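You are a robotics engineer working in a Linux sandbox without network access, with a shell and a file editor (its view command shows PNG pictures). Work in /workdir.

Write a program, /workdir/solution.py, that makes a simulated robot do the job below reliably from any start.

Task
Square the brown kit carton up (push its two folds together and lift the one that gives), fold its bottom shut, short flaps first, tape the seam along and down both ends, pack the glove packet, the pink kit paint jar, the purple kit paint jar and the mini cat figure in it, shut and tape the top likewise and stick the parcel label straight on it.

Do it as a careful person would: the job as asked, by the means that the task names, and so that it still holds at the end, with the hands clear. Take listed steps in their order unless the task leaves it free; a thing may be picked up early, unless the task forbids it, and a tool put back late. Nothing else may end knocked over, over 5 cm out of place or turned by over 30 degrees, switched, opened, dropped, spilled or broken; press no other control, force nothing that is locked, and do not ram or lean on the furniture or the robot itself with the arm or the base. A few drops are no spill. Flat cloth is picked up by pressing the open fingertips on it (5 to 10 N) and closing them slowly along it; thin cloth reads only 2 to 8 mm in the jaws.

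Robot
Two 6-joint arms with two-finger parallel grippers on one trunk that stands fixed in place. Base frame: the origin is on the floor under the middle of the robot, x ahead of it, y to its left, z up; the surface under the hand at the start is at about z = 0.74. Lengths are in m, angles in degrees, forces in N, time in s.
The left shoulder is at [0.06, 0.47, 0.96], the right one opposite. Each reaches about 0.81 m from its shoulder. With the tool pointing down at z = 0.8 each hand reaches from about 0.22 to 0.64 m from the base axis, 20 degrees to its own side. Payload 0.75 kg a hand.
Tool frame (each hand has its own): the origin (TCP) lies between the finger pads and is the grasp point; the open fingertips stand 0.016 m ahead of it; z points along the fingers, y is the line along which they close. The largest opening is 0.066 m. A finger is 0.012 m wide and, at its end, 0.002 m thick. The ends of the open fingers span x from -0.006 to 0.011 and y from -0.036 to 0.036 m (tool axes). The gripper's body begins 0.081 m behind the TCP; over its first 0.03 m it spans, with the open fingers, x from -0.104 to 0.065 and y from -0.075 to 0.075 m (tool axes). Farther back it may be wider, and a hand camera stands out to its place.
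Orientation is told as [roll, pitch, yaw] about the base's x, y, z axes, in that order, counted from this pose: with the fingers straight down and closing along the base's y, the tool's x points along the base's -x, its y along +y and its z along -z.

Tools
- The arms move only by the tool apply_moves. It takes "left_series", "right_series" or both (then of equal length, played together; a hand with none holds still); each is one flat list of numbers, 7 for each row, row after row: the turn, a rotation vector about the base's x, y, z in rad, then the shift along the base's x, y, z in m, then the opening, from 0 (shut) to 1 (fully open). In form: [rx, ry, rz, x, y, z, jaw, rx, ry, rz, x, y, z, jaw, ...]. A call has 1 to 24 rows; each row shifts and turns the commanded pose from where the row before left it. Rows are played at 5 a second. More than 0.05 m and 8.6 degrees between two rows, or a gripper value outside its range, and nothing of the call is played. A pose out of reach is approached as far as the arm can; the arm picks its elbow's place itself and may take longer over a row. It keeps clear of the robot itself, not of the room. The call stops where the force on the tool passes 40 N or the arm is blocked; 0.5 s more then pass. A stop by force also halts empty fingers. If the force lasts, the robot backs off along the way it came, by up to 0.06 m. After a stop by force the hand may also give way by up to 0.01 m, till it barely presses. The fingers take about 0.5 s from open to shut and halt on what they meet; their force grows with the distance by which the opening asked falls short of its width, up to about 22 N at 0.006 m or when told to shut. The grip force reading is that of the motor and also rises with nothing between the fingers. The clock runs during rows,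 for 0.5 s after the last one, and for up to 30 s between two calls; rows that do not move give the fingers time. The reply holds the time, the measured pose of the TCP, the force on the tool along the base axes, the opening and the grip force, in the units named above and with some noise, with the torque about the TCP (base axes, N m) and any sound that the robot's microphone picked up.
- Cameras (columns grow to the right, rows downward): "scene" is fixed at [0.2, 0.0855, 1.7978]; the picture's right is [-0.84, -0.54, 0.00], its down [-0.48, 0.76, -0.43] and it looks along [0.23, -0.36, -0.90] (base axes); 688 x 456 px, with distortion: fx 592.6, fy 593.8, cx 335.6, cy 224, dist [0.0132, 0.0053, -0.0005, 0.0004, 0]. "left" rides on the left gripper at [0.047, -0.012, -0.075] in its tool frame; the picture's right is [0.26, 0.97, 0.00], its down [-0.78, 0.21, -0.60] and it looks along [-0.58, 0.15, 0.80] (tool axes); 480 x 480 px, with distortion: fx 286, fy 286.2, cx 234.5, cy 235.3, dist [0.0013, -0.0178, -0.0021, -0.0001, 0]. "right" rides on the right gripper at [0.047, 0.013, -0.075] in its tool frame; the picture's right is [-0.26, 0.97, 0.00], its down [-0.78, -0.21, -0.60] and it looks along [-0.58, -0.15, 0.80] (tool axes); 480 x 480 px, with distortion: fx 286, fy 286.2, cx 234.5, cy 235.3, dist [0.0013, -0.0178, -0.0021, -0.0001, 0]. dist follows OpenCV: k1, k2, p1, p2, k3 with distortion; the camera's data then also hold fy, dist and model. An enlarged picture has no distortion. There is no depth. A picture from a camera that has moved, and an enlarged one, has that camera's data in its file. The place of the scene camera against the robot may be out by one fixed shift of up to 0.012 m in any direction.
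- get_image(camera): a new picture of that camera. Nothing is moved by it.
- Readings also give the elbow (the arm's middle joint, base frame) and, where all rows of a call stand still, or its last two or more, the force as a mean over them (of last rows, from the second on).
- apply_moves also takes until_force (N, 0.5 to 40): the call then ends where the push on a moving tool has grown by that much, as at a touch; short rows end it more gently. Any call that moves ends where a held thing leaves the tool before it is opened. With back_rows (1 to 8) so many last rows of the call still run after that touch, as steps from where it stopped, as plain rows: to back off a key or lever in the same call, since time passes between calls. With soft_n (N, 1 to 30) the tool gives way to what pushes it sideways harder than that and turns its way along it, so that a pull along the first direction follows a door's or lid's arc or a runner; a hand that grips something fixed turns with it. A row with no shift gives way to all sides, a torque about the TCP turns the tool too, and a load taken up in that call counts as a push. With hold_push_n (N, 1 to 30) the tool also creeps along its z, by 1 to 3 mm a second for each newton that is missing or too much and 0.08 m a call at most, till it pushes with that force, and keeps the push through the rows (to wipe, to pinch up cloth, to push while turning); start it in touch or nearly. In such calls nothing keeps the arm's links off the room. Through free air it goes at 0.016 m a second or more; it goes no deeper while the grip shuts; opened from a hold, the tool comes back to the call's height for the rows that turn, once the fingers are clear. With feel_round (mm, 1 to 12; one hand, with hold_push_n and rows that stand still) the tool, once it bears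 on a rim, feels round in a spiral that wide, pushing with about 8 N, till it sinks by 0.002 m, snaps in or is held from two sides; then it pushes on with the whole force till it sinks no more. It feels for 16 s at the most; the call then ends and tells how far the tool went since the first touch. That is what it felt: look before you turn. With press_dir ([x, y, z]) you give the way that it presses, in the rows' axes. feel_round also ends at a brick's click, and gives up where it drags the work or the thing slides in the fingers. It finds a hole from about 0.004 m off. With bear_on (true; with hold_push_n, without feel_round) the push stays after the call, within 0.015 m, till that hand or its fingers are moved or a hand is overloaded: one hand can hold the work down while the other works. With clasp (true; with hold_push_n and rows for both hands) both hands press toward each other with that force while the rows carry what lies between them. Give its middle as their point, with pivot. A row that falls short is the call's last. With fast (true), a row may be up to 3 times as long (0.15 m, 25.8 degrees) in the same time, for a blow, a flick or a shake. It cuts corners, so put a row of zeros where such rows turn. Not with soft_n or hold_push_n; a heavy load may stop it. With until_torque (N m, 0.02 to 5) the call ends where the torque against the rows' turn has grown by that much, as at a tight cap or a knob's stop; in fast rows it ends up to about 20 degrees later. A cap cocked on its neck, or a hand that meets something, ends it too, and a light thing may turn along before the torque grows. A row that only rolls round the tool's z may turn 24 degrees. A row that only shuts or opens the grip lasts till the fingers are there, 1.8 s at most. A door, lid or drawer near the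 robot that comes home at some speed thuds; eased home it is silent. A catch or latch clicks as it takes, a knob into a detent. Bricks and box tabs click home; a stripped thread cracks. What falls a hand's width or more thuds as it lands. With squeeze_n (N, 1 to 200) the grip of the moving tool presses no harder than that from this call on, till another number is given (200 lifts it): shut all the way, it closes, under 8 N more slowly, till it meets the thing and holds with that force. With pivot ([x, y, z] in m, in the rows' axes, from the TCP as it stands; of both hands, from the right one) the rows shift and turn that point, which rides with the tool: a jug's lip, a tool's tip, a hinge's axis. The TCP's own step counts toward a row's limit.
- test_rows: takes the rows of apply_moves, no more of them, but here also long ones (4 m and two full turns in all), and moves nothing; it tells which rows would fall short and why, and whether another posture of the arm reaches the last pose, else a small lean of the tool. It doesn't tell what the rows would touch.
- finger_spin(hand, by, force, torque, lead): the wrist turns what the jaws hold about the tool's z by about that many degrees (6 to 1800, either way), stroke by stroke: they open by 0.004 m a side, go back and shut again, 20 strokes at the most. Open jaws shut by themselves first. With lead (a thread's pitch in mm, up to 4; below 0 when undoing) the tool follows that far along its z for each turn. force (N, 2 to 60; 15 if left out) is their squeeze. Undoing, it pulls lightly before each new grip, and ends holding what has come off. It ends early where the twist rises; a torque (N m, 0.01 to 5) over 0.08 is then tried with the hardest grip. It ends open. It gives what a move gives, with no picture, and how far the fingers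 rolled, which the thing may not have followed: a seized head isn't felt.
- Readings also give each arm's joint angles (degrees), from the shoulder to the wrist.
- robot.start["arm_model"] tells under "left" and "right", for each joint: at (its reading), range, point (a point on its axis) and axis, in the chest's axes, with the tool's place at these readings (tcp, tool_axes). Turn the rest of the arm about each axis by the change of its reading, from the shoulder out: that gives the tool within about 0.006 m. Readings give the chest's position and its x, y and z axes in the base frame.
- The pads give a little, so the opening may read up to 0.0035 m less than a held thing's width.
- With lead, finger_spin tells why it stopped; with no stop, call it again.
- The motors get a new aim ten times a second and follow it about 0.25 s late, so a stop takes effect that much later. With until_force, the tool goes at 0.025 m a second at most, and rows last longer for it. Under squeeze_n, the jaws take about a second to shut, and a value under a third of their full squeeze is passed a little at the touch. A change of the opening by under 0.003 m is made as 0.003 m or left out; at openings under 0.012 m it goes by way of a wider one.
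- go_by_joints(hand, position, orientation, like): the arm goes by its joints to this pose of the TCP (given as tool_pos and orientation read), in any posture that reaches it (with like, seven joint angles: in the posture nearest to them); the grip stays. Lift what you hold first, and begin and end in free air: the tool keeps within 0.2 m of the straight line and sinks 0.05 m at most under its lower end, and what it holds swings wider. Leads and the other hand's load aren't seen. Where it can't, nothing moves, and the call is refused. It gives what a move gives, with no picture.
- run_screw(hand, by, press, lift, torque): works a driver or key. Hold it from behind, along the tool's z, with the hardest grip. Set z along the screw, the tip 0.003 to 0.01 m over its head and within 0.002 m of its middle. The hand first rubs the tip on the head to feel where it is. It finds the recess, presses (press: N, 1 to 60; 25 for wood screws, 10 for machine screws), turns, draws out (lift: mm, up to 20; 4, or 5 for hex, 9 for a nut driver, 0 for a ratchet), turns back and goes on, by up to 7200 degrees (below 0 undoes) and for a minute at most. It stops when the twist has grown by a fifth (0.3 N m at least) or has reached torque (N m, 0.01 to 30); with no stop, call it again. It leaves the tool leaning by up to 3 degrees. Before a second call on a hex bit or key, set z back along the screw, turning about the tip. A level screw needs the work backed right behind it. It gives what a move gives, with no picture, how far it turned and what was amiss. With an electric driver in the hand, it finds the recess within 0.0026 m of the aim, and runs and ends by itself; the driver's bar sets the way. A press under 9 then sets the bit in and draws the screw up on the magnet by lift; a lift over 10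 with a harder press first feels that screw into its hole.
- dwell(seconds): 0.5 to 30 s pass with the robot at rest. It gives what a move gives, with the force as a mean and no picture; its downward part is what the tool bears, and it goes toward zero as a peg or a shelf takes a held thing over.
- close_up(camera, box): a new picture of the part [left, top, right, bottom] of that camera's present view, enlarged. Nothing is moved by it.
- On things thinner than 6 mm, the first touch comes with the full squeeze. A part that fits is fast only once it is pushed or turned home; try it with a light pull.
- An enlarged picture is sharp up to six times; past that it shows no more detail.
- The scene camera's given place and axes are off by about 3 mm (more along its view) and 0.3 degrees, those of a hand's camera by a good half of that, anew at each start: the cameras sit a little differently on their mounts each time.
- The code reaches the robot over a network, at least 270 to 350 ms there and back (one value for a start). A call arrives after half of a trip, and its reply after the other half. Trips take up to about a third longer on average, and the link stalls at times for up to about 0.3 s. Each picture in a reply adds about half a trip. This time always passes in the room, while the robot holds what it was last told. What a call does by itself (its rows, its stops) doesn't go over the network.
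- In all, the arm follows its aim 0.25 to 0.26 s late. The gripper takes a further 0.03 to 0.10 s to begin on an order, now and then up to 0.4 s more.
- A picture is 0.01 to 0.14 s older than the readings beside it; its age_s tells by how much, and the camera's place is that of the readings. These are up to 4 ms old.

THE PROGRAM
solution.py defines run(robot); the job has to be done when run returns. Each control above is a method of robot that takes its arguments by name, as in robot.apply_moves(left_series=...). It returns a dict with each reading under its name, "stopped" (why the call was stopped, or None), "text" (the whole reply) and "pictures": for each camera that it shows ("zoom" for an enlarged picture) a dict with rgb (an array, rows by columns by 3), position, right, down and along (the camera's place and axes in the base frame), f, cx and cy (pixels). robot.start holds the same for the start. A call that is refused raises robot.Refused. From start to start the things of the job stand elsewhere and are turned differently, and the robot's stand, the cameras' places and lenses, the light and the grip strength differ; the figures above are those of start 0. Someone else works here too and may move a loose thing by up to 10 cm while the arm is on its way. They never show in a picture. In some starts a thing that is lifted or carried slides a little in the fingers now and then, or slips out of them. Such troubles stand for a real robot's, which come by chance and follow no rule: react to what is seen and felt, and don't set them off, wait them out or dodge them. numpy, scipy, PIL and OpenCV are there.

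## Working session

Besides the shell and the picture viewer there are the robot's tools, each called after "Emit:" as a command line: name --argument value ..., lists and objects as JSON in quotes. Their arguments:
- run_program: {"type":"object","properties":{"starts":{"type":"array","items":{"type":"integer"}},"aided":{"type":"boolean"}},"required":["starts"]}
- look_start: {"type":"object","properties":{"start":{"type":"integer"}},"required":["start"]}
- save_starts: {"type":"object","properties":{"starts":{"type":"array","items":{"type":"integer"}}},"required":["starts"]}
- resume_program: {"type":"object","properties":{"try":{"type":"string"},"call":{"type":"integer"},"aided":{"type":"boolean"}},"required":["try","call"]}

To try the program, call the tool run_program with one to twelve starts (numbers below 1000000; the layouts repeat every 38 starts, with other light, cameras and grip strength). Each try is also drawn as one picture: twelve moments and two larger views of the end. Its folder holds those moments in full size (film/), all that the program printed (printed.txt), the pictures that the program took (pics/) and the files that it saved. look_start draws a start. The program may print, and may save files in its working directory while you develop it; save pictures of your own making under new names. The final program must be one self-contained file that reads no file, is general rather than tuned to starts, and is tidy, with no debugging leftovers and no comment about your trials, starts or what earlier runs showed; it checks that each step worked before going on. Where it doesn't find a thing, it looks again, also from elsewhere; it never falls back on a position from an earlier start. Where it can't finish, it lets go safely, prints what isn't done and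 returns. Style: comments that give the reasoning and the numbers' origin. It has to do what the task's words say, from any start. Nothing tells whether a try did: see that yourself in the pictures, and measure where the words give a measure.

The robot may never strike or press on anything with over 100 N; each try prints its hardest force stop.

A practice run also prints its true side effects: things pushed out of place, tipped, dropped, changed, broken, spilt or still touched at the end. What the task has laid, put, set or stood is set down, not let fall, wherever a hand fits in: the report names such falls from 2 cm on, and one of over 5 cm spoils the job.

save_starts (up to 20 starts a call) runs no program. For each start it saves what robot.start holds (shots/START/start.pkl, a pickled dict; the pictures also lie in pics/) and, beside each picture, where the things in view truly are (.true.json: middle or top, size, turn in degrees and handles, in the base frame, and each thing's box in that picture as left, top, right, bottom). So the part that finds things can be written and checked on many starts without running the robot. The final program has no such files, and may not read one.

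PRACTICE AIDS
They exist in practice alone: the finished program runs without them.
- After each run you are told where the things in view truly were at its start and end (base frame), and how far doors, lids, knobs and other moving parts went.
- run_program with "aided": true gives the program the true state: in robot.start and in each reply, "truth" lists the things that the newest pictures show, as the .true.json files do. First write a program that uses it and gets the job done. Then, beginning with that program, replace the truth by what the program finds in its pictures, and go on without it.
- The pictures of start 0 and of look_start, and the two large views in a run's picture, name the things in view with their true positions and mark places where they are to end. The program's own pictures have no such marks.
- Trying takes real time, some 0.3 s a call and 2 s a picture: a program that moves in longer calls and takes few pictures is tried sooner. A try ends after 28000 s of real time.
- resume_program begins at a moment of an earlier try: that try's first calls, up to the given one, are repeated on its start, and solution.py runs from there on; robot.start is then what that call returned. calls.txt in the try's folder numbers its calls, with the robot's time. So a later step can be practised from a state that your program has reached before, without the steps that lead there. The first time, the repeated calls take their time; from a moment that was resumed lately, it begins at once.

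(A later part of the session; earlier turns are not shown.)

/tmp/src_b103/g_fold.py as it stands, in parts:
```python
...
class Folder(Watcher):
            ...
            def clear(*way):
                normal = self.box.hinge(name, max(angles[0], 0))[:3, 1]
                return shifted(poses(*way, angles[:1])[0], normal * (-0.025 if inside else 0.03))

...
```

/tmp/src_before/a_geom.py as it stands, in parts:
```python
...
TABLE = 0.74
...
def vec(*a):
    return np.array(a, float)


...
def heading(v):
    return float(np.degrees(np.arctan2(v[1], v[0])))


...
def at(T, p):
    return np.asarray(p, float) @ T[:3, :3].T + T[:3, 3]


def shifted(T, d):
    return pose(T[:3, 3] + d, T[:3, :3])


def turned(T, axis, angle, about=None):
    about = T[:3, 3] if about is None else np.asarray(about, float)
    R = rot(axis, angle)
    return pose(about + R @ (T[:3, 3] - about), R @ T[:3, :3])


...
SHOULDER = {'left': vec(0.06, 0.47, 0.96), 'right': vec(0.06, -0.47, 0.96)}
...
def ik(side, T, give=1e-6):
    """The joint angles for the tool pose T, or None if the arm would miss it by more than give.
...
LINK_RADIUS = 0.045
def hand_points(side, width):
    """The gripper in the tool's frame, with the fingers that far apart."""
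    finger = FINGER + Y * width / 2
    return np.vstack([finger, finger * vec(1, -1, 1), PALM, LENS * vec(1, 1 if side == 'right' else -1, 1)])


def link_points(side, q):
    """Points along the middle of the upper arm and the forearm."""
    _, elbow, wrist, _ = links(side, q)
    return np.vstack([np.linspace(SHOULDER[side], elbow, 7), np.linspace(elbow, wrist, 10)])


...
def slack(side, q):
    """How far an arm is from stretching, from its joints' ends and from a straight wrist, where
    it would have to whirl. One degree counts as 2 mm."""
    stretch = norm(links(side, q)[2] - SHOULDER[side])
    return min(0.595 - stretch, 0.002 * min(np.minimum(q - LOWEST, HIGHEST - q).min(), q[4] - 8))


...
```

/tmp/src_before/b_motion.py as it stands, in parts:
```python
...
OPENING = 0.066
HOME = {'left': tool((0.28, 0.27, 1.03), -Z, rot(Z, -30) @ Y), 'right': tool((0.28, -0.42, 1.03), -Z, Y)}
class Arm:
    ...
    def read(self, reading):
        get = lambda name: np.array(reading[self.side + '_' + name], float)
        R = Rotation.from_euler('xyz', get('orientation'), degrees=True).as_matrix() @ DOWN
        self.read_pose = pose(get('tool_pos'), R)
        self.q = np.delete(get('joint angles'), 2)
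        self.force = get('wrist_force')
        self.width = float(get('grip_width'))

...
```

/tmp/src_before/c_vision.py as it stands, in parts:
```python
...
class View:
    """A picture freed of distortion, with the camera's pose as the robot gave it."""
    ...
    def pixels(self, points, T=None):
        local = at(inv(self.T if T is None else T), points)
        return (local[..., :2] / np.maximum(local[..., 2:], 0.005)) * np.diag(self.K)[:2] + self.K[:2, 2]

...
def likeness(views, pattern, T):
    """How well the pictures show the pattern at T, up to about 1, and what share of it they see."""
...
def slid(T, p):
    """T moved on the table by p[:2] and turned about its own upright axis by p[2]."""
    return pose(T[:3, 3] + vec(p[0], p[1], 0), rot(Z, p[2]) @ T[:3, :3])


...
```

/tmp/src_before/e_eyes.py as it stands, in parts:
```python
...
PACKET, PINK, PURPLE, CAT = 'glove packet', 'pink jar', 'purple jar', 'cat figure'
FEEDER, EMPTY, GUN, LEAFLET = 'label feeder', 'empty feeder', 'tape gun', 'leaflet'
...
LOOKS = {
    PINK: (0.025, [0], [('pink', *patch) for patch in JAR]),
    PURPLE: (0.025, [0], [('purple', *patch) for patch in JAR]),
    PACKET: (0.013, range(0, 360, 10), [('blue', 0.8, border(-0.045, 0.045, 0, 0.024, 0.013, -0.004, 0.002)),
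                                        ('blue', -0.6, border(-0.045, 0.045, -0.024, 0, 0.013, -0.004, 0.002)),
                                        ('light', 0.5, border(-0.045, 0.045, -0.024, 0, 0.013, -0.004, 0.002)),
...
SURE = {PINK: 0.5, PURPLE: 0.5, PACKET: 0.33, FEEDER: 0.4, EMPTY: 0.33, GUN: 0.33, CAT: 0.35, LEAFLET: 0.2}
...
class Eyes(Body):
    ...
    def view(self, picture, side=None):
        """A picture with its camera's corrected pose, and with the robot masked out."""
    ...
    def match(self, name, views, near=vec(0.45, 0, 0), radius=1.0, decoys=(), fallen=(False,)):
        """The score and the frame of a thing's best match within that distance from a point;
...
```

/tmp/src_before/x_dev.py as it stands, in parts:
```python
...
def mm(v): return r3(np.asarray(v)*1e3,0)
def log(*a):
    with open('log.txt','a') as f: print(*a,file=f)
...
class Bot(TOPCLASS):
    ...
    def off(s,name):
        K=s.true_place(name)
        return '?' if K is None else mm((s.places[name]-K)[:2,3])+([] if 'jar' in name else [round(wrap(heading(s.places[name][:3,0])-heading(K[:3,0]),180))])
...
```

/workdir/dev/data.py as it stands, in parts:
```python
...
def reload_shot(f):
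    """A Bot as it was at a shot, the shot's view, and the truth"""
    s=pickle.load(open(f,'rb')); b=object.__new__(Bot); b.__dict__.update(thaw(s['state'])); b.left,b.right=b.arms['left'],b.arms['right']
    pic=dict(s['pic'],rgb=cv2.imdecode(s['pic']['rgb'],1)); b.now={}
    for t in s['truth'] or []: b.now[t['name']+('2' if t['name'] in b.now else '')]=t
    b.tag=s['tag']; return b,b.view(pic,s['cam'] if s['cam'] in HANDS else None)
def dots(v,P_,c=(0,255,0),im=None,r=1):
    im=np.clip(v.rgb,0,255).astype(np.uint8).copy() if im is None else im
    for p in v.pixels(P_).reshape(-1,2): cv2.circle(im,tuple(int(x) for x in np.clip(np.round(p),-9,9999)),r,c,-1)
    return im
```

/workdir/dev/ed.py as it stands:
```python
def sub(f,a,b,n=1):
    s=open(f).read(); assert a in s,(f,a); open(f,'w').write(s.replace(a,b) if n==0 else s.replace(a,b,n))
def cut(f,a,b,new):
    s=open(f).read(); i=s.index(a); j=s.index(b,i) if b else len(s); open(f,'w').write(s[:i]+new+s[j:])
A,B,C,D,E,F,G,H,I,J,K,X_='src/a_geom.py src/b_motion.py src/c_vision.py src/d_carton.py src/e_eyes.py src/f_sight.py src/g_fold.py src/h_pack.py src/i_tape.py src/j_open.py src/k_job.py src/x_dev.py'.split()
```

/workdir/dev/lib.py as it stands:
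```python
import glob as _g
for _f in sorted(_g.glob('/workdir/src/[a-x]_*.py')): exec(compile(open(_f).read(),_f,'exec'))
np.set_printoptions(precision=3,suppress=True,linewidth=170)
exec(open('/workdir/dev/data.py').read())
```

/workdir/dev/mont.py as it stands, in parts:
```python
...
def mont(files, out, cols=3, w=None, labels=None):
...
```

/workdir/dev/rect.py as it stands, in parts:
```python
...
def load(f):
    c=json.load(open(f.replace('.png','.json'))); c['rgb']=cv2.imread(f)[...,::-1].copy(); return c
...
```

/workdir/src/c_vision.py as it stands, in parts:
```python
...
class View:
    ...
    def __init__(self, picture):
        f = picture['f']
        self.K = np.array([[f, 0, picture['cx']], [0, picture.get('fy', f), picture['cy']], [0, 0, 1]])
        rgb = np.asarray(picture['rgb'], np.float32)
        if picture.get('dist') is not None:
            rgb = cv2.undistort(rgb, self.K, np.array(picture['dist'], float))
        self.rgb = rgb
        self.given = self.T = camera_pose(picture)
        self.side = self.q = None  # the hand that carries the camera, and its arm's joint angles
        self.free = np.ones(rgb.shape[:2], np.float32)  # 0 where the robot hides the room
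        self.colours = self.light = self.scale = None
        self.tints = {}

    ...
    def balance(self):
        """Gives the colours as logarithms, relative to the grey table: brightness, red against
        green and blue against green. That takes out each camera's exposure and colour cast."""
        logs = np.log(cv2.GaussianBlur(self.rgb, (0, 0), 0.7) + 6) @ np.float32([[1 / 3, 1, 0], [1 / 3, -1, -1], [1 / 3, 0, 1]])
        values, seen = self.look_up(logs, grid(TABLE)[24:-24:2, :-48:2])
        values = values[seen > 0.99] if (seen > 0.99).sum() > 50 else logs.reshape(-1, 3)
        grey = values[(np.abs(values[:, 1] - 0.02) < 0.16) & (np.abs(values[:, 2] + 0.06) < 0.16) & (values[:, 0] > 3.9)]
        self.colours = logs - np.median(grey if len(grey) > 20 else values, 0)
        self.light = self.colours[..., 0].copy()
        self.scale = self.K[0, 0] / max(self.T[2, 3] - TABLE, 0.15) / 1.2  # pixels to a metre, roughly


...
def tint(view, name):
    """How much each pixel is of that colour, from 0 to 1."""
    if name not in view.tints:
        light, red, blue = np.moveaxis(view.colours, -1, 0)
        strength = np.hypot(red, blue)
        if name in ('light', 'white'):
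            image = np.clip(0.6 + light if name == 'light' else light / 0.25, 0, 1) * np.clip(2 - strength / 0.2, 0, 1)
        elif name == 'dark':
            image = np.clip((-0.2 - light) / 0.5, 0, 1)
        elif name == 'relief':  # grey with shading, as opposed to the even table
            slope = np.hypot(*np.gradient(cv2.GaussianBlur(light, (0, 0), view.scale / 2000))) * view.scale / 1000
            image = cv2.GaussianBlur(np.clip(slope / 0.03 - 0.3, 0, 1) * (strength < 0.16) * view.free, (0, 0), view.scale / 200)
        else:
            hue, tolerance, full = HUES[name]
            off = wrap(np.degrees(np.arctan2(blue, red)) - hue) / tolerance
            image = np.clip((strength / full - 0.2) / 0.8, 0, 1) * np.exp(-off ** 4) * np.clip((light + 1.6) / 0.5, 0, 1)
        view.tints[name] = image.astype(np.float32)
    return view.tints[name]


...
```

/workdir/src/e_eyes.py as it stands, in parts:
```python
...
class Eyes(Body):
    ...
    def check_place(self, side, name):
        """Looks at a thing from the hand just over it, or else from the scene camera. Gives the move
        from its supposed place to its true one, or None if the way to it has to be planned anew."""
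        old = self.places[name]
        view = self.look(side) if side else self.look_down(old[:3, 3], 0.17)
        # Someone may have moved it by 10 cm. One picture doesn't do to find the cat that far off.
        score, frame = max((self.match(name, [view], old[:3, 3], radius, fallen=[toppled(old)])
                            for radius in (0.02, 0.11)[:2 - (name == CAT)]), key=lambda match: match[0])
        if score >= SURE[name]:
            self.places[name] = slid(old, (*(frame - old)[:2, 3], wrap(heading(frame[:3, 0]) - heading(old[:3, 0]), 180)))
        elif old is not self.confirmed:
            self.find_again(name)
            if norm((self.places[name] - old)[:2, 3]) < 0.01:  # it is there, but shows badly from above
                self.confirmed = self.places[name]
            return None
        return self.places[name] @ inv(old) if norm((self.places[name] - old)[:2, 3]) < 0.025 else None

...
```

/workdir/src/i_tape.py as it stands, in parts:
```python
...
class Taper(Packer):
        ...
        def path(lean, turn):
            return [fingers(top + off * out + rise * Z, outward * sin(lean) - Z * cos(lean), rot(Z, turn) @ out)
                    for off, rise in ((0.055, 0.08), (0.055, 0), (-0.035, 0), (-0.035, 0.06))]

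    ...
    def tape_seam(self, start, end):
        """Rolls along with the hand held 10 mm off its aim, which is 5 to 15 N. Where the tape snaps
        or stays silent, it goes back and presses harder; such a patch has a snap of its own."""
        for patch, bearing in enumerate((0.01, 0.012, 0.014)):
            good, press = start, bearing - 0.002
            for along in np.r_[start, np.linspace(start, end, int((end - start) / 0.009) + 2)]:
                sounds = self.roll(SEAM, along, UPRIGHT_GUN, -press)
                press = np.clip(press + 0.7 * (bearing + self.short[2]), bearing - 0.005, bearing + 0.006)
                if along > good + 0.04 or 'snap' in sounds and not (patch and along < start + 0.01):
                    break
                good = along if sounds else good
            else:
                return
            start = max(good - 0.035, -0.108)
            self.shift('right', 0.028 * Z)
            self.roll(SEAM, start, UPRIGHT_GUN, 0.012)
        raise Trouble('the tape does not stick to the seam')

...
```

```bash
cd /workdir; python3 - <<'E'
import glob,json,re,pickle,numpy as np
C={}
for d in glob.glob('/workdir/runs/*_start*'):
    n=int(d.split('start')[1])
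    if n in C: continue
    f=sorted(glob.glob(d+'/pics/*scene.json'))
    if f:
        C[n]=json.load(open(f[0]))['position']
for d in glob.glob('/workdir/shots/*'):
    n=int(d.split('/')[-1]); f=sorted(glob.glob(d+'/pics/*scene.json'))
    if f: C[n]=json.load(open(f[0]))['position']
pickle.dump(C,open('/workdir/dev/cams.pkl','wb'))
print(len(C))
for n,p in sorted(C.items(),key=lambda x:x[1][1]):
    v=np.subtract(p,(0.42,-0.1,0.74)); el=np.degrees(np.arctan2(v[2],np.hypot(*v[:2])))
    if el<60: print(n,np.round(p,2).tolist(),round(el),end='; ')
E
cat > /tmp/v1.py <<'E'
exec(open('/workdir/dev/lib.py').read())
ims=[]
for f in sorted(glob.glob('/workdir/runs/129_start255/shot_*')):
    s=pickle.load(open(f,'rb')); ims.append(cv2.imdecode(s['pic']['rgb'],1)); print(f[-8:-4],s['cam'],s['tag'],end='; ')
mont(ims[:3]+ims[-5:],4,380)
E
OMP_NUM_THREADS=1 python3 /tmp/v1.py
```

```text
94
41 [0.26, -1.15, 1.6] 39; 237 [0.07, -1.08, 1.62] 40; 220 [-0.14, -1.04, 1.68] 40; 32 [0.23, -0.9, 1.39] 38; 260 [0.26, -0.85, 1.48] 44; 257 [0.1, -0.85, 1.4] 39; 14 [0.27, -0.72, 1.54] 52; 224 [0.13, -0.65, 1.56] 53; 30 [-0.15, 0.36, 1.92] 58; 234 [-0.23, 0.56, 1.38] 35; 1 [0.39, 0.57, 1.46] 47; 123 [-0.28, 0.57, 2.23] 57; 21 [-0.04, 0.59, 1.76] 51; 233 [0.23, 0.68, 1.34] 37; 0003 scene survey>look_everywhere; 0004 scene survey>look_everywhere; 0005 scene survey>look_everywhere; 0007 left survey>look_everywhere>look_round; 0009 left survey>look_everywhere>look_round; 0011 left survey>look_everywhere>look_round; 0013 left survey>look_everywhere>look_round; 0015 left survey>look_everywhere>look_round; 0017 left survey>look_everywhere>look_round; 0019 left survey>look_everywhere>look_round; 0022 left survey>look_everywhere>look_round; 0024 left survey>look_everywhere>look_round; 0027 right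 survey>look_everywhere>look_round; 0029 right survey>look_everywhere>look_round; 0031 right survey>look_everywhere>look_round; 0034 right survey>look_everywhere>look_round; 0037 right survey>look_everywhere>look_round; 0039 right survey>look_everywhere>look_round; 0043 scene survey>find_again>look_closer; 0045 left survey>find_again>look_closer>look_round; 0047 left survey>find_again>look_closer>look_round; 0049 left survey>find_again>look_closer>look_round; 0051 left survey>find_again>look_closer>look_round; 
```

View /workdir/v/a.png

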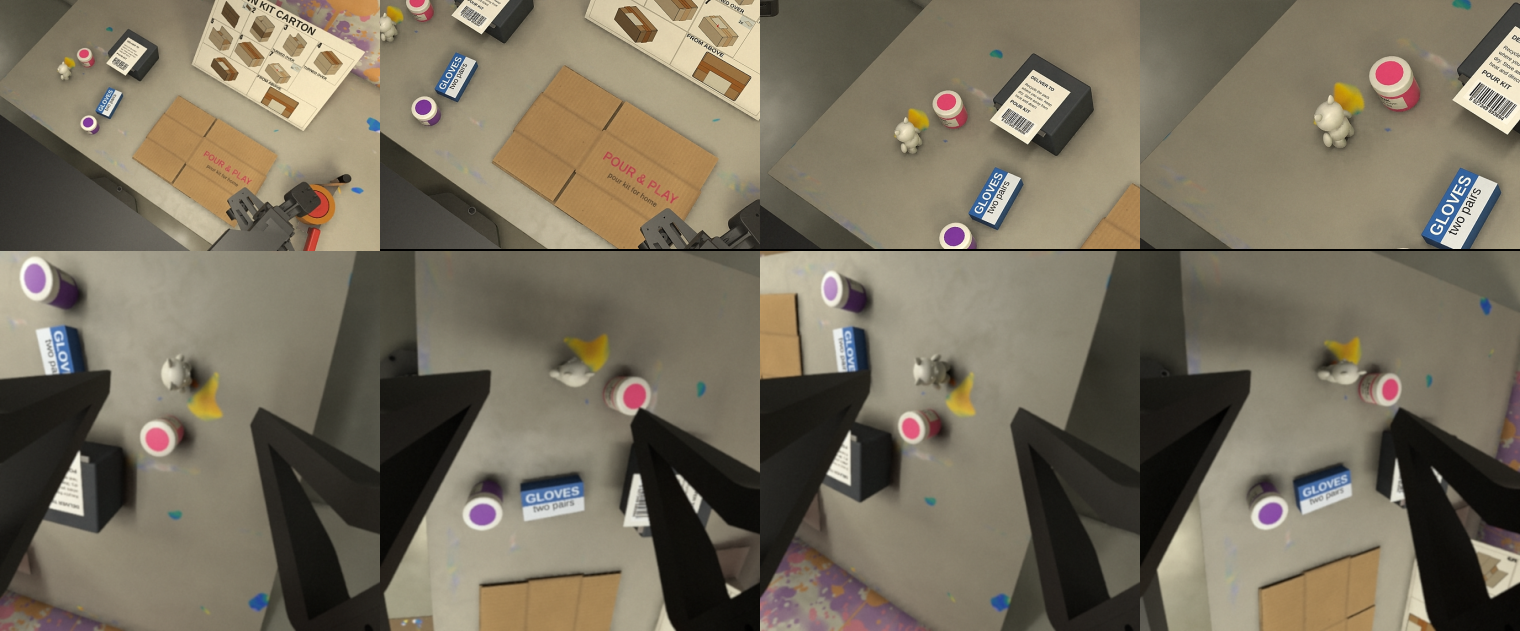

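```bash
cd /workdir; cat > /tmp/r1.py <<'E'
exec(open('/workdir/dev/lib.py').read())
import resource
V_=[reload_shot(f'/workdir/runs/129_start255/shot_{n:04d}.pkl') for n in (43,45,47,49,51)]
b=V_[-1][0]; views=[v for _,v in V_]; print({k:mm(v[:3,3]) for k,v in b.places.items()})
t=time.time(); r=b.match(CAT,views,b.places[CAT][:3,3],0.14,fallen=(False,True)); print(r[0],mm(r[1][:3,3]),time.time()-t,resource.getrusage(0).ru_maxrss/1e3)
E
OMP_NUM_THREADS=1 python3 /tmp/r1.py; ls -la --time-style=full-iso runs/129_start255/ | head -12; tail -3 runs/129_start255/calls.txt
```

```text
{'leaflet': [670, -336, 740], 'label feeder': [543, 46, 815], 'tape gun': [470, -656, 769], 'pink jar': [481, 177, 765], 'purple jar': [305, 16, 765], 'glove packet': [399, 18, 753], 'cat figure': [399, 195, 778]}
0.3346374480245117 [399, 194, 778] 5.19050145149231 161.28
total 8736
drwxr-xr-x   4 agent agent    4096 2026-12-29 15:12:08.025800622 +0000 .
drwxr-xr-x 327 agent agent   12288 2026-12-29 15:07:48.273789666 +0000 ..
-rw-r--r--   1 agent agent    1090 1970-01-01 00:00:00.000000000 +0000 calls.txt
drwxr-xr-x   2 agent agent    4096 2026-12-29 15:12:07.545800602 +0000 film
-rw-r--r--   1 agent agent 1341565 1970-01-01 00:00:00.000000000 +0000 film.png
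drwxr-xr-x   2 agent agent    4096 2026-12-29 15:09:39.253652552 +0000 pics
-rw-r--r--   1 agent agent       0 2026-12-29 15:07:19.099340146 +0000 printed.txt
-rw-r--r--   1 agent agent  476783 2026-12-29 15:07:24.002587703 +0000 shot_0003.pkl
-rw-r--r--   1 agent agent  481669 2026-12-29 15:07:25.068734155 +0000 shot_0004.pkl
-rw-r--r--   1 agent agent  417107 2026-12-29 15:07:26.642116581 +0000 shot_0005.pkl
-rw-r--r--   1 agent agent  268487 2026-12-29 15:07:30.801848786 +0000 shot_0007.pkl
50 113.7 s apply_moves
51 114.2 s get_image
52 117.5 s apply_moves
```

```bash
cd /workdir; free -m; nproc; cat /sys/fs/cgroup/memory.max /sys/fs/cgroup/memory.peak /sys/fs/cgroup/memory.events 2>/dev/null; dmesg 2>/dev/null | tail -5; python3 - <<'E'
import glob,os,time
for d in sorted(glob.glob('/workdir/runs/129_*')):
    F=sorted(glob.glob(d+'/shot_*.pkl')); T=[os.path.getmtime(f) for f in F]
    g=sorted([(b-a,f[-8:-4],time.strftime('%H:%M:%S',time.gmtime(a))) for a,b,f in zip(T,T[1:],F) if int(f[-8:-4])<70])[-2:]
    print(d[-3:],[(round(x),n,t) for x,n,t in g],time.strftime('%H:%M:%S',time.gmtime(T[-1])), time.strftime('%H:%M:%S',time.gmtime(os.path.getmtime(d+'/film'))))
E
head -30 src/a_geom.py
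```

```text
               total        used        free      shared  buff/cache   available
Mem:            3984         379        3194          13         659        3604
Swap:              0           0           0
2
220 [(59, '0039', '15:08:37'), (181, '0041', '15:09:36')] 15:18:13 15:18:34
234 [(33, '0051', '15:08:56'), (141, '0059', '15:09:39')] 16:05:28 16:06:32
237 [(62, '0039', '15:08:40'), (155, '0041', '15:09:42')] 16:03:01 16:03:59
246 [(33, '0061', '15:12:00'), (175, '0057', '15:09:06')] 16:01:21 16:02:10
253 [(72, '0066', '15:13:14'), (197, '0039', '15:09:05')] 15:59:52 16:00:48
254 [(46, '0067', '15:13:19'), (214, '0039', '15:09:05')] 15:51:48 15:52:40
255 [(8, '0019', '15:07:53'), (48, '0039', '15:08:38')] 15:09:39 15:12:07
256 [(46, '0046', '15:13:18'), (282, '0041', '15:08:36')] 16:02:44 16:03:42
257 [(62, '0039', '15:08:38'), (144, '0043', '15:09:40')] 15:15:59 15:16:18
258 [(37, '0041', '15:08:46'), (164, '0046', '15:09:23')] 16:10:13 16:11:13
259 [(33, '0041', '15:12:36'), (214, '0039', '15:09:02')] 15:59:17 16:00:15
260 [(26, '0041', '15:12:36'), (217, '0039', '15:08:59')] 16:05:29 16:06:34
import re
from contextlib import suppress
from copy import copy
from itertools import product

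import cv2
import numpy as np
from scipy import ndimage
from scipy.optimize import least_squares
from scipy.spatial import cKDTree
from scipy.spatial.transform import Rotation

# ---------------------------------------------------------------- geometry
# Poses are 4 x 4 matrices in the base frame; lengths are in m and angles in degrees.

X, Y, Z = np.eye(3)
TABLE = 0.74
HANDS, OTHER = ('left', 'right'), {'left': 'right', 'right': 'left'}
DOWN = np.diag([-1.0, 1.0, -1.0])  # the tool's axes at orientation [0, 0, 0]


class Trouble(Exception):
    """A step can't go on as planned."""


def vec(*a):
    return np.array(a, float)


def norm(v):
```

```bash
cd /workdir; cat > /tmp/l1.py <<'E'
import glob,re,numpy as np
for d in sorted(glob.glob('runs/129_*')):
    try: L=open(d+'/rolls.txt').read().split('\n')
    except: continue
    S={int(m[1]):(m[2],m[3]) for l in open(d+'/log.txt') for m in [re.match(r'(\d+) sight droop (\S+) ?(?:true (\S+))?',l)] if m}
    R=[]
    for l in L:
        m=re.match(r"(\d+) ([FS]) (-?\d+) (-?\d+) (\[[a-z', ]*\])? ?(\[.*?\]) in hand (\[.*?\]) (\[.*?\]) box (\[.*?\])",l)
        if m: R.append((int(m[1]),m[2],int(m[3]),int(m[4]),eval(m[6]),eval(m[7]),eval(m[8]),eval(m[9])))
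    ks=sorted(S)+[9999]
    for a,b in zip(ks,ks[1:]):
        r=[x for x in R if a<x[0]<b]
        if not r: continue
        g=lambda f:[x for x in r if f(x)]
        mean=lambda q,f:round(np.mean([f(x) for x in q])) if q else None
        free=g(lambda x:x[1]=='F' and x[3]>0)[:1]; F=g(lambda x:x[1]=='F' and x[3]<0); s0=g(lambda x:x[1]=='S' and x[3]==12)[:1]; s1=g(lambda x:x[1]=='S' and x[3]<0 and x[2]<-10); s2=g(lambda x:x[1]=='S' and x[3]<0 and x[2]>10)
        print(d[-3:],a,S[a],'lat',*[mean(q,lambda x:x[4][1]) for q in (free,F,s0,s1,s2)],'| box y',*[mean(q,lambda x:x[7][1]) for q in (free,s1,s2)],'| hand z',*[mean(q,lambda x:x[6][2]) for q in (free,F,s0,s1,s2)],'press',*[mean(q,lambda x:x[3]) for q in (s1,s2)])
E
python3 /tmp/l1.py
```

```text
234 335 ('3.0', '4.3') lat -2 -3 -3 -5 -4 | box y -1 -1 -1 | hand z -12 -12 -13 -10 -9 press -11 -12
234 448 ('3.0', '4.7') lat -9 -10 -3 -12 -9 | box y 1 1 1 | hand z -17 -16 -16 -14 -12 press -12 -14
234 879 ('3.0', '4.0') lat -2 -5 -4 -8 -9 | box y -1 -1 -1 | hand z -13 -14 -14 -11 -12 press -15 -16
234 1012 ('3.0', '1.0') lat 1 3 6 1 3 | box y 0 0 0 | hand z -6 -3 -2 -1 -1 press -12 -13
237 348 ('3.0', '3.6') lat -1 4 4 0 2 | box y -3 -3 -3 | hand z -13 -7 -10 -8 -6 press -9 -9
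237 455 ('3.0', '2.8') lat 2 2 4 2 0 | box y -3 -3 -3 | hand z -10 -10 -9 -5 -6 press -11 -11
237 813 ('3.0', '4.0') lat 0 6 5 1 0 | box y -3 -3 -3 | hand z -14 -8 -9 -7 -7 press -10 -9
237 941 ('3.0', '3.4') lat 3 9 5 2 2 | box y -5 -5 -5 | hand z -14 -6 -10 -6 -6 press -12 -13
246 323 ('4.0', '3.4') lat 5 5 7 8 9 | box y -2 -3 -2 | hand z -9 -8 -8 0 0 press -12 -12
246 433 ('4.0', '3.5') lat 1 2 7 10 10 | box y 2 2 1 | hand z -10 -7 -4 4 4 press -10 -10
246 791 ('4.2', '4.0') lat 9 4 7 0 2 | box y -1 -1 -1 | hand z -8 -10 -8 -7 -6 press -14 -14
246 932 ('9.2', '7.7') lat -3 1 9 -1 2 | box y 0 0 0 | hand z -27 -27 -25 -23 -20 press -15 -16
253 288 ('1.3', '3.2') lat -6 -4 -3 -1 -2 | box y 0 0 1 | hand z -8 -7 -9 0 0 press -8 -8
253 412 ('2.8', '3.7') lat -4 -5 -2 -4 -4 | box y 1 0 1 | hand z -10 -12 -11 -6 -6 press -11 -11
253 764 ('3.3', '4.6') lat -4 -3 -5 -3 -1 | box y 0 0 0 | hand z -13 -11 -14 -7 -6 press -12 -13
253 887 ('3.3', '4.4') lat -3 -3 -3 -5 -2 | box y 0 0 0 | hand z -11 -11 -12 -8 -7 press -14 -15
254 286 ('3.5', '3.8') lat -1 0 0 -1 0 | box y 0 0 0 | hand z -11 -9 -10 -6 -6 press -11 -11
254 397 ('0.2', '0.1') lat -2 -3 0 -4 -3 | box y 2 2 2 | hand z 0 0 0 3 4 press -12 -12
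254 740 ('4.0', '5.0') lat -1 1 1 -1 -1 | box y -1 -1 -1 | hand z -14 -12 -14 -9 -9 press -12 -12
254 865 ('3.8', '4.6') lat -4 -2 5 -6 -4 | box y 0 0 0 | hand z -12 -11 -8 -9 -10 press -15 -15
256 303 ('4.2', '3.9') lat 1 5 2 3 3 | box y -2 -2 -2 | hand z -11 -8 -11 -7 -8 press -11 -12
256 417 ('4.5', '3.4') lat -1 2 3 -3 -4 | box y 0 1 1 | hand z -14 -9 -13 -10 -11 press -11 -13
256 826 ('4.2', '3.5') lat -3 4 0 0 2 | box y 0 0 0 | hand z -15 -6 -12 -7 -7 press -11 -12
256 955 ('4.2', '3.2') lat -1 3 7 -1 1 | box y 0 0 0 | hand z -11 -8 -11 -7 -7 press -12 -14
258 403 ('12.0', '8.5') lat -1 2 1 9 11 | box y 0 0 1 | hand z -39 -38 -39 -27 -25 press -5 -5
258 527 ('6.5', '4.1') lat 1 7 6 19 14 | box y 2 1 1 | hand z -16 -10 -15 5 -1 press -12 -10
258 622 ('11.2', '7.7') lat -1 4 8 8 9 | box y 2 2 1 | hand z -32 -30 -28 -22 -21 press -11 -11
258 990 ('4.7', '3.2') lat 0 2 4 -2 -3 | box y 0 0 0 | hand z -11 -11 -12 -10 -11 press -14 -16
258 1115 ('7.3', '5.2') lat 2 4 4 -3 -3 | box y 1 1 1 | hand z -20 -17 -19 -19 -18 press -13 -14
259 414 ('6.0', '3.6') lat 5 7 9 18 15 | box y -1 -1 -1 | hand z -12 -11 -11 5 -1 press -12 -10
259 507 ('5.8', '4.0') lat 6 6 3 6 7 | box y -1 -1 -1 | hand z -12 -12 -15 -7 -7 press -12 -13
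259 618 ('6.5', '4.3') lat 4 7 7 -1 1 | box y 1 1 0 | hand z -14 -12 -14 -15 -14 press -11 -13
259 989 ('5.8', '3.8') lat 2 5 4 1 5 | box y -1 -1 -1 | hand z -16 -13 -12 -12 -9 press -12 -12
259 1109 ('6.5', '3.8') lat 4 7 5 4 5 | box y -1 -1 -1 | hand z -16 -13 -15 -10 -10 press -14 -15
260 534 ('3.0', '4.6') lat -12 -8 -7 -6 -4 | box y -1 -1 -1 | hand z -20 -17 -19 -10 -10 press -10 -11
260 638 ('3.0', '4.2') lat -8 -5 -3 -2 -2 | box y 1 0 -1 | hand z -16 -13 -15 -7 -8 press -8 -9
260 1047 ('3.0', '3.6') lat -1 0 1 0 -2 | box y -3 -3 -3 | hand z -13 -11 -14 -7 -8 press -12 -14
260 1169 ('3.0', '4.7') lat -5 0 -4 -4 -4 | box y -2 -2 -2 | hand z -14 -10 -17 -10 -11 press -8 -9
```

```bash
cd /workdir; cat > /tmp/g1.py <<'E'
exec(open('/workdir/dev/lib.py').read())
for d in sorted(glob.glob('/workdir/runs/129_*')):
    out=[]
    for n in ('survey','seal_bottom','put_back'):
        f=f'{d}/ck_{n}.pkl'
        if os.path.exists(f):
            s=pickle.load(open(f,'rb')); K=s['places'][GUN]; t=s['truth'].get('red tape gun')
            out.append(f"{mm(at(K,(-.0365,-.009,0))[:2])} {heading(K[:3,0]):.0f} true {t and mm(t['centre'][:2])} {t and t['yaw']}")
    print(d[-3:],*out,sep=' | ')
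# visible shares of the feeder in the scene camera's checks
for d in sorted(glob.glob('/workdir/runs/12[289]_*')):
    if not os.path.exists(d+'/log.txt'): continue
    for f in sorted(glob.glob(d+'/shot_*.pkl')):
        s=pickle.load(open(f,'rb'))
        if s['cam']=='scene' and s['tag'].endswith('check_place'):
            b,v=reload_shot(f); name=FEEDER if FEEDER in b.places else EMPTY; old=b.places[name]
            sc,fr=max((b.match(name,[v],old[:3,3],r) for r in (0.02,0.11)),key=lambda m:m[0])
            sh=likeness([v],LOOKS[name][2][:1],fr)[1]; sh0=likeness([v],LOOKS[name][2][:1],old)[1]
            b.places[name]=fr
            if sh<0.9 or sh0<0.9 or sc<0.5: print(d[-12:],f[-8:-4],s['tag'][-24:],name[:5],f'{sc:.2f} share {sh:.2f} {sh0:.2f}',b.off(name))
E
OMP_NUM_THREADS=1 python3 /tmp/g1.py
```

```text
220 | [474, -708] 31 true [473, -717] 33.0
234 | [456, -525] 11 true [456, -524] 9.0 | [456, -525] 11 true [459, -522] 12.0 | [456, -525] 11 true [463, -523] 11.0
237 | [481, -539] 33 true [485, -536] 32.0 | [481, -539] 33 true [538, -350] 127.0 | [481, -539] 33 true [536, -352] 126.0
246 | [467, -526] 1 true [471, -529] -1.0 | [467, -526] 1 true [474, -524] 1.0 | [467, -526] 1 true [474, -528] 0.0
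253 | [470, -522] 7 true [468, -521] 5.0 | [470, -522] 7 true [471, -522] 7.0 | [470, -522] 7 true [470, -521] 7.0
254 | [433, -576] 13 true [438, -576] 10.0 | [433, -576] 13 true [437, -577] 15.0 | [433, -576] 13 true [435, -578] 13.0
255
256 | [450, -436] 13 true [443, -438] 10.0 | [450, -536] 13 true [536, -356] 127.0 | [450, -436] 13 true [443, -435] 12.0
257 | [428, -576] -5 true [428, -577] -9.0
258 | [475, -710] 31 true [473, -717] 33.0 | [475, -710] 31 true [549, -359] 121.0 | [475, -710] 31 true [475, -712] 32.0
259 | [524, -688] 18 true [525, -692] 20.0 | [524, -688] 18 true [539, -352] 127.0 | [524, -688] 18 true [537, -348] 125.0
260 | [439, -676] -12 true [441, -682] -13.0 | [439, -676] -12 true [445, -678] -11.0 | [439, -676] -12 true [450, -677] -12.0
122_start114 1053 take_label>check_place label 0.90 share 0.89 0.89 [0, -1, 0]
122_start119 0926 take_label>check_place label 0.93 share 0.89 0.89 [-1, 0, 0]
122_start123 0987 take_label>check_place label 0.91 share 0.90 0.92 [-2, -1, 0]
122_start147 1144 take_label>check_place label 0.90 share 0.88 0.88 [-2, -1, 1]
122_start150 0993 take_label>check_place label 0.96 share 0.86 0.88 [0, -1, 0]
/122_start30 0162 >push_feeder>check_place label 0.72 share 0.24 0.24 [1, -1, 0]
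/122_start30 1057 take_label>check_place label 0.91 share 0.89 0.89 [1, -2, 0]
128_start220 0138 >push_feeder>check_place label 0.25 share 0.52 0.00 [-93, 55, -73]
128_start220 0158 >push_feeder>check_place label 0.25 share 0.49 0.00 [-91, 54, -72]
128_start220 0177 >push_feeder>check_place label 0.26 share 0.53 0.00 [-93, 58, -69]
128_start220 0196 >push_feeder>check_place label 0.25 share 0.51 0.00 [-92, 54, -73]
128_start244 1065 take_label>check_place label 0.93 share 0.87 0.87 [1, -1, 0]
128_start247 1230 take_label>check_place label 0.92 share 0.90 0.90 [0, -2, 0]
129_start220 0135 >push_feeder>check_place label 0.23 share 0.52 0.00 [-85, 59, -21]
129_start220 0154 >push_feeder>check_place label 0.23 share 0.54 0.00 [-88, 59, -23]
129_start234 1080 take_label>check_place label 0.25 share 0.47 0.00 [-37, -99, -58]
129_start234 1090 take_label>check_place label 0.26 share 0.43 0.00 [-33, -98, -56]
129_start237 1012 take_label>check_place label 0.86 share 0.85 0.86 [-1, -4, 0]
129_start246 1046 take_label>check_place label 0.90 share 0.88 0.89 [0, -1, 0]
129_start253 0956 take_label>check_place label 0.94 share 0.90 0.90 [0, -1, 0]
129_start256 1024 take_label>check_place label 0.96 share 0.88 0.88 [-2, -1, 0]
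129_start257 0122 >push_feeder>check_place label 0.55 share 0.18 0.18 [-19, 21, -90]
129_start258 1184 take_label>check_place label 0.94 share 0.84 0.84 [2, -1, 0]
129_start258 1229 >push_feeder>check_place empty 0.48 share 1.00 1.00 ?
129_start259 1174 take_label>check_place label 0.95 share 0.88 0.88 [-2, -2, 1]
```

```bash
cd /workdir; python3 - <<'E'
exec(open('dev/ed.py').read())
sub(E,"""        if score >= SURE[name]:
            self.places[name] = slid(""","""        behind_arm = not side and likeness([view], LOOKS[name][2][:1], old)[1] < 0.5
        if score >= SURE[name] and not behind_arm:
            self.places[name] = slid(""")
sub(I,'''        or stays silent, it goes back and presses harder; such a patch has a snap of its own."""
        for patch, bearing in enumerate((0.01, 0.012, 0.014)):
            good, press = start, bearing - 0.002
''','''        or stays silent, it goes back, aims aside and presses harder; such a patch has a snap of its own."""
        for patch, (bearing, aside) in enumerate(((0.01, 0), (0.012, -0.008), (0.013, 0.014))):
            good, press, self.aside = start, bearing - 0.002, self.aside + aside
''')
sub(C,"""        rgb = np.asarray(picture['rgb'], np.float32)
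""","""        rgb = np.asarray(picture['rgb'], np.uint8)
""")
sub(C,"cv2.GaussianBlur(self.rgb, (0, 0), 0.7)","cv2.GaussianBlur(np.float32(self.rgb), (0, 0), 0.7)")
sub(C,"""    if name not in view.tints:
""","""    if name not in view.tints:
        if len(view.tints) > 1:  # no pattern has more than two colours
            view.tints.clear()
""")
E
grep -n "\.rgb" src/[a-k]*.py | cut -c1-140; cat > /tmp/h1.py <<'E'
exec(open('/workdir/dev/lib.py').read())
C=pickle.load(open('/workdir/dev/cams.pkl','rb'))
work=np.array(list(product(np.arange(0.26,0.6,0.05),np.arange(-0.28,0.06,0.05),(TABLE,0.98))))
for n in (41,237,220,32,260,257,14,224,30,234,1,123,21,233):
    sight=np.linspace(work,C[n],50); side='right' if C[n][1]<0 else 'left'; sg=1 if side=='left' else -1
    def hidden(T):
        q=ik(side,T)
        if q is None: return 9
        gaps=np.minimum(cKDTree(at(T,hand_points(side,OPENING))).query(sight)[0],cKDTree(link_points(side,q)).query(sight)[0]-LINK_RADIUS)
        return np.clip(0.025-gaps.min(0),0,0.04).mean()
    out=[]
    for off,turns in (((0,0,0),(0,25,50,75,100)),((0.26,0,0),(70,85,100,115)),((0.33,0,-0.14),(70,85,100,115))):
        out.append(' '.join(f'{hidden(turned(shifted(HOME[side],vec(*off)),Z,sg*t,SHOULDER[side]))*1e3:4.1f}' for t in turns))
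    print(f'{n:3d}',side[0],' | '.join(out))
T=turned(shifted(HOME['right'],vec(0.33,0,-0.14)),Z,-85,SHOULDER['right']); print(T[:3,3],ik('right',T),slack('right',ik('right',T)))
E
python3 /tmp/h1.py
```

```text
src/c_vision.py:24:        self.rgb = rgb
src/c_vision.py:63:        logs = np.log(cv2.GaussianBlur(np.float32(self.rgb), (0, 0), 0.7) + 6) @ np.float32([[1 / 3, 1, 0], [1 / 3, -1, -
 41 r  7.5 11.9  6.8  0.1  0.0 |  0.5  0.0  0.0  0.0 |  0.0  0.0  0.0  0.0
237 r 13.8 18.3 19.0  9.2  0.0 |  8.0  0.7  0.0  0.0 |  0.4  0.0  0.0  0.0
220 r 18.6 20.1 19.7 20.6 13.8 |  9.8  5.9  3.0  0.5 |  0.5  0.1  0.0  0.0
 32 r  9.0 16.8 15.3  0.4  0.0 |  1.5  0.0  0.0  0.0 |  0.0  0.0  0.0  0.0
260 r 11.7 16.4  6.2  0.0  0.0 |  0.0  0.0  0.0  0.0 |  0.0  0.0  0.0  0.0
257 r 13.9 21.6 29.3 25.0  0.2 | 17.0  2.5  0.0  0.0 |  0.2  0.0  0.0  0.0
 14 r 13.8  8.7  0.1  0.0  0.0 |  0.0  0.0  0.0  0.0 |  0.0  0.0  0.0  0.0
224 r 23.0  9.9  0.7  0.0  0.0 |  0.0  0.0  0.0  0.0 |  0.0  0.0  0.0  0.0
 30 l  0.0  0.0  0.0  0.0  0.0 |  0.0  0.0  0.0  0.0 |  0.0  0.0  0.0  0.0
234 l  0.9  0.0  0.0  0.0  0.0 |  0.0  0.0  0.0  0.0 |  0.0  0.0  0.0  0.0
  1 l  5.2  8.7  0.0  0.0  0.0 |  0.0  0.0  0.0  0.0 |  0.0  0.0  0.0  0.0
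123 l  0.1  0.0  0.0  0.0  0.0 |  0.0  0.0  0.0  0.0 |  0.0  0.0  0.0  0.0
 21 l  4.2  0.0  0.0  0.0  0.0 |  0.0  0.0  0.0  0.0 |  0.0  0.0  0.0  0.0
233 l 15.0 26.2 37.7 23.5  0.0 |  0.0  0.0  0.0  0.0 |  0.0  0.0  0.0  0.0
[ 0.158 -1.014  0.89 ] [-79.806  45.098  52.423   0.     82.479   5.194] 0.027637681899828626
```

```bash
cd /workdir; sed -i 's/((0.26,0,0),(70,85,100,115))/((0.31,0,-0.10),(70,85,90,100))/; s/for n in (41.*/for n in (41,237,220,32,260,257):/' /tmp/h1.py; python3 /tmp/h1.py; cat > /tmp/v2.py <<'E'
exec(open('/workdir/dev/lib.py').read())
ims=[]
P_=np.array([(0.13,-1.0,z) for z in (0.74,0.8,0.86,0.92)])
for d in sorted(glob.glob('/workdir/shots/*'))+sorted(glob.glob('/workdir/runs/12[0-9]*')):
    f=sorted(glob.glob(d+'/pics/*scene.json'))
    if not f: continue
    j=json.load(open(f[0])); j['rgb']=cv2.imread(f[0][:-4]+'png')[...,::-1].copy(); v=View(j); px=v.pixels(P_)
    if (px>15).all() and (px<(673,441)).all(): ims.append(dots(v,P_,r=3)); print(d[9:],end=' ')
print(len(ims)); mont(ims[:12],4,380)
E
python3 /tmp/v2.py
```

```text
 41 r  7.5 11.9  6.8  0.1  0.0 |  0.0  0.0  0.0  0.0 |  0.0  0.0  0.0  0.0
237 r 13.8 18.3 19.0  9.2  0.0 |  1.9  0.0  0.0  0.0 |  0.4  0.0  0.0  0.0
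220 r 18.6 20.1 19.7 20.6 13.8 |  2.1  0.6  0.3  0.1 |  0.5  0.1  0.0  0.0
 32 r  9.0 16.8 15.3  0.4  0.0 |  0.0  0.0  0.0  0.0 |  0.0  0.0  0.0  0.0
260 r 11.7 16.4  6.2  0.0  0.0 |  0.0  0.0  0.0  0.0 |  0.0  0.0  0.0  0.0
257 r 13.9 21.6 29.3 25.0  0.2 |  2.6  0.0  0.0  0.0 |  0.2  0.0  0.0  0.0
[ 0.158 -1.014  0.89 ] [-79.806  45.098  52.423   0.     82.479   5.194] 0.027637681899828626
shots/21 runs/120_start21 runs/122_start123 runs/127_start233 4
```

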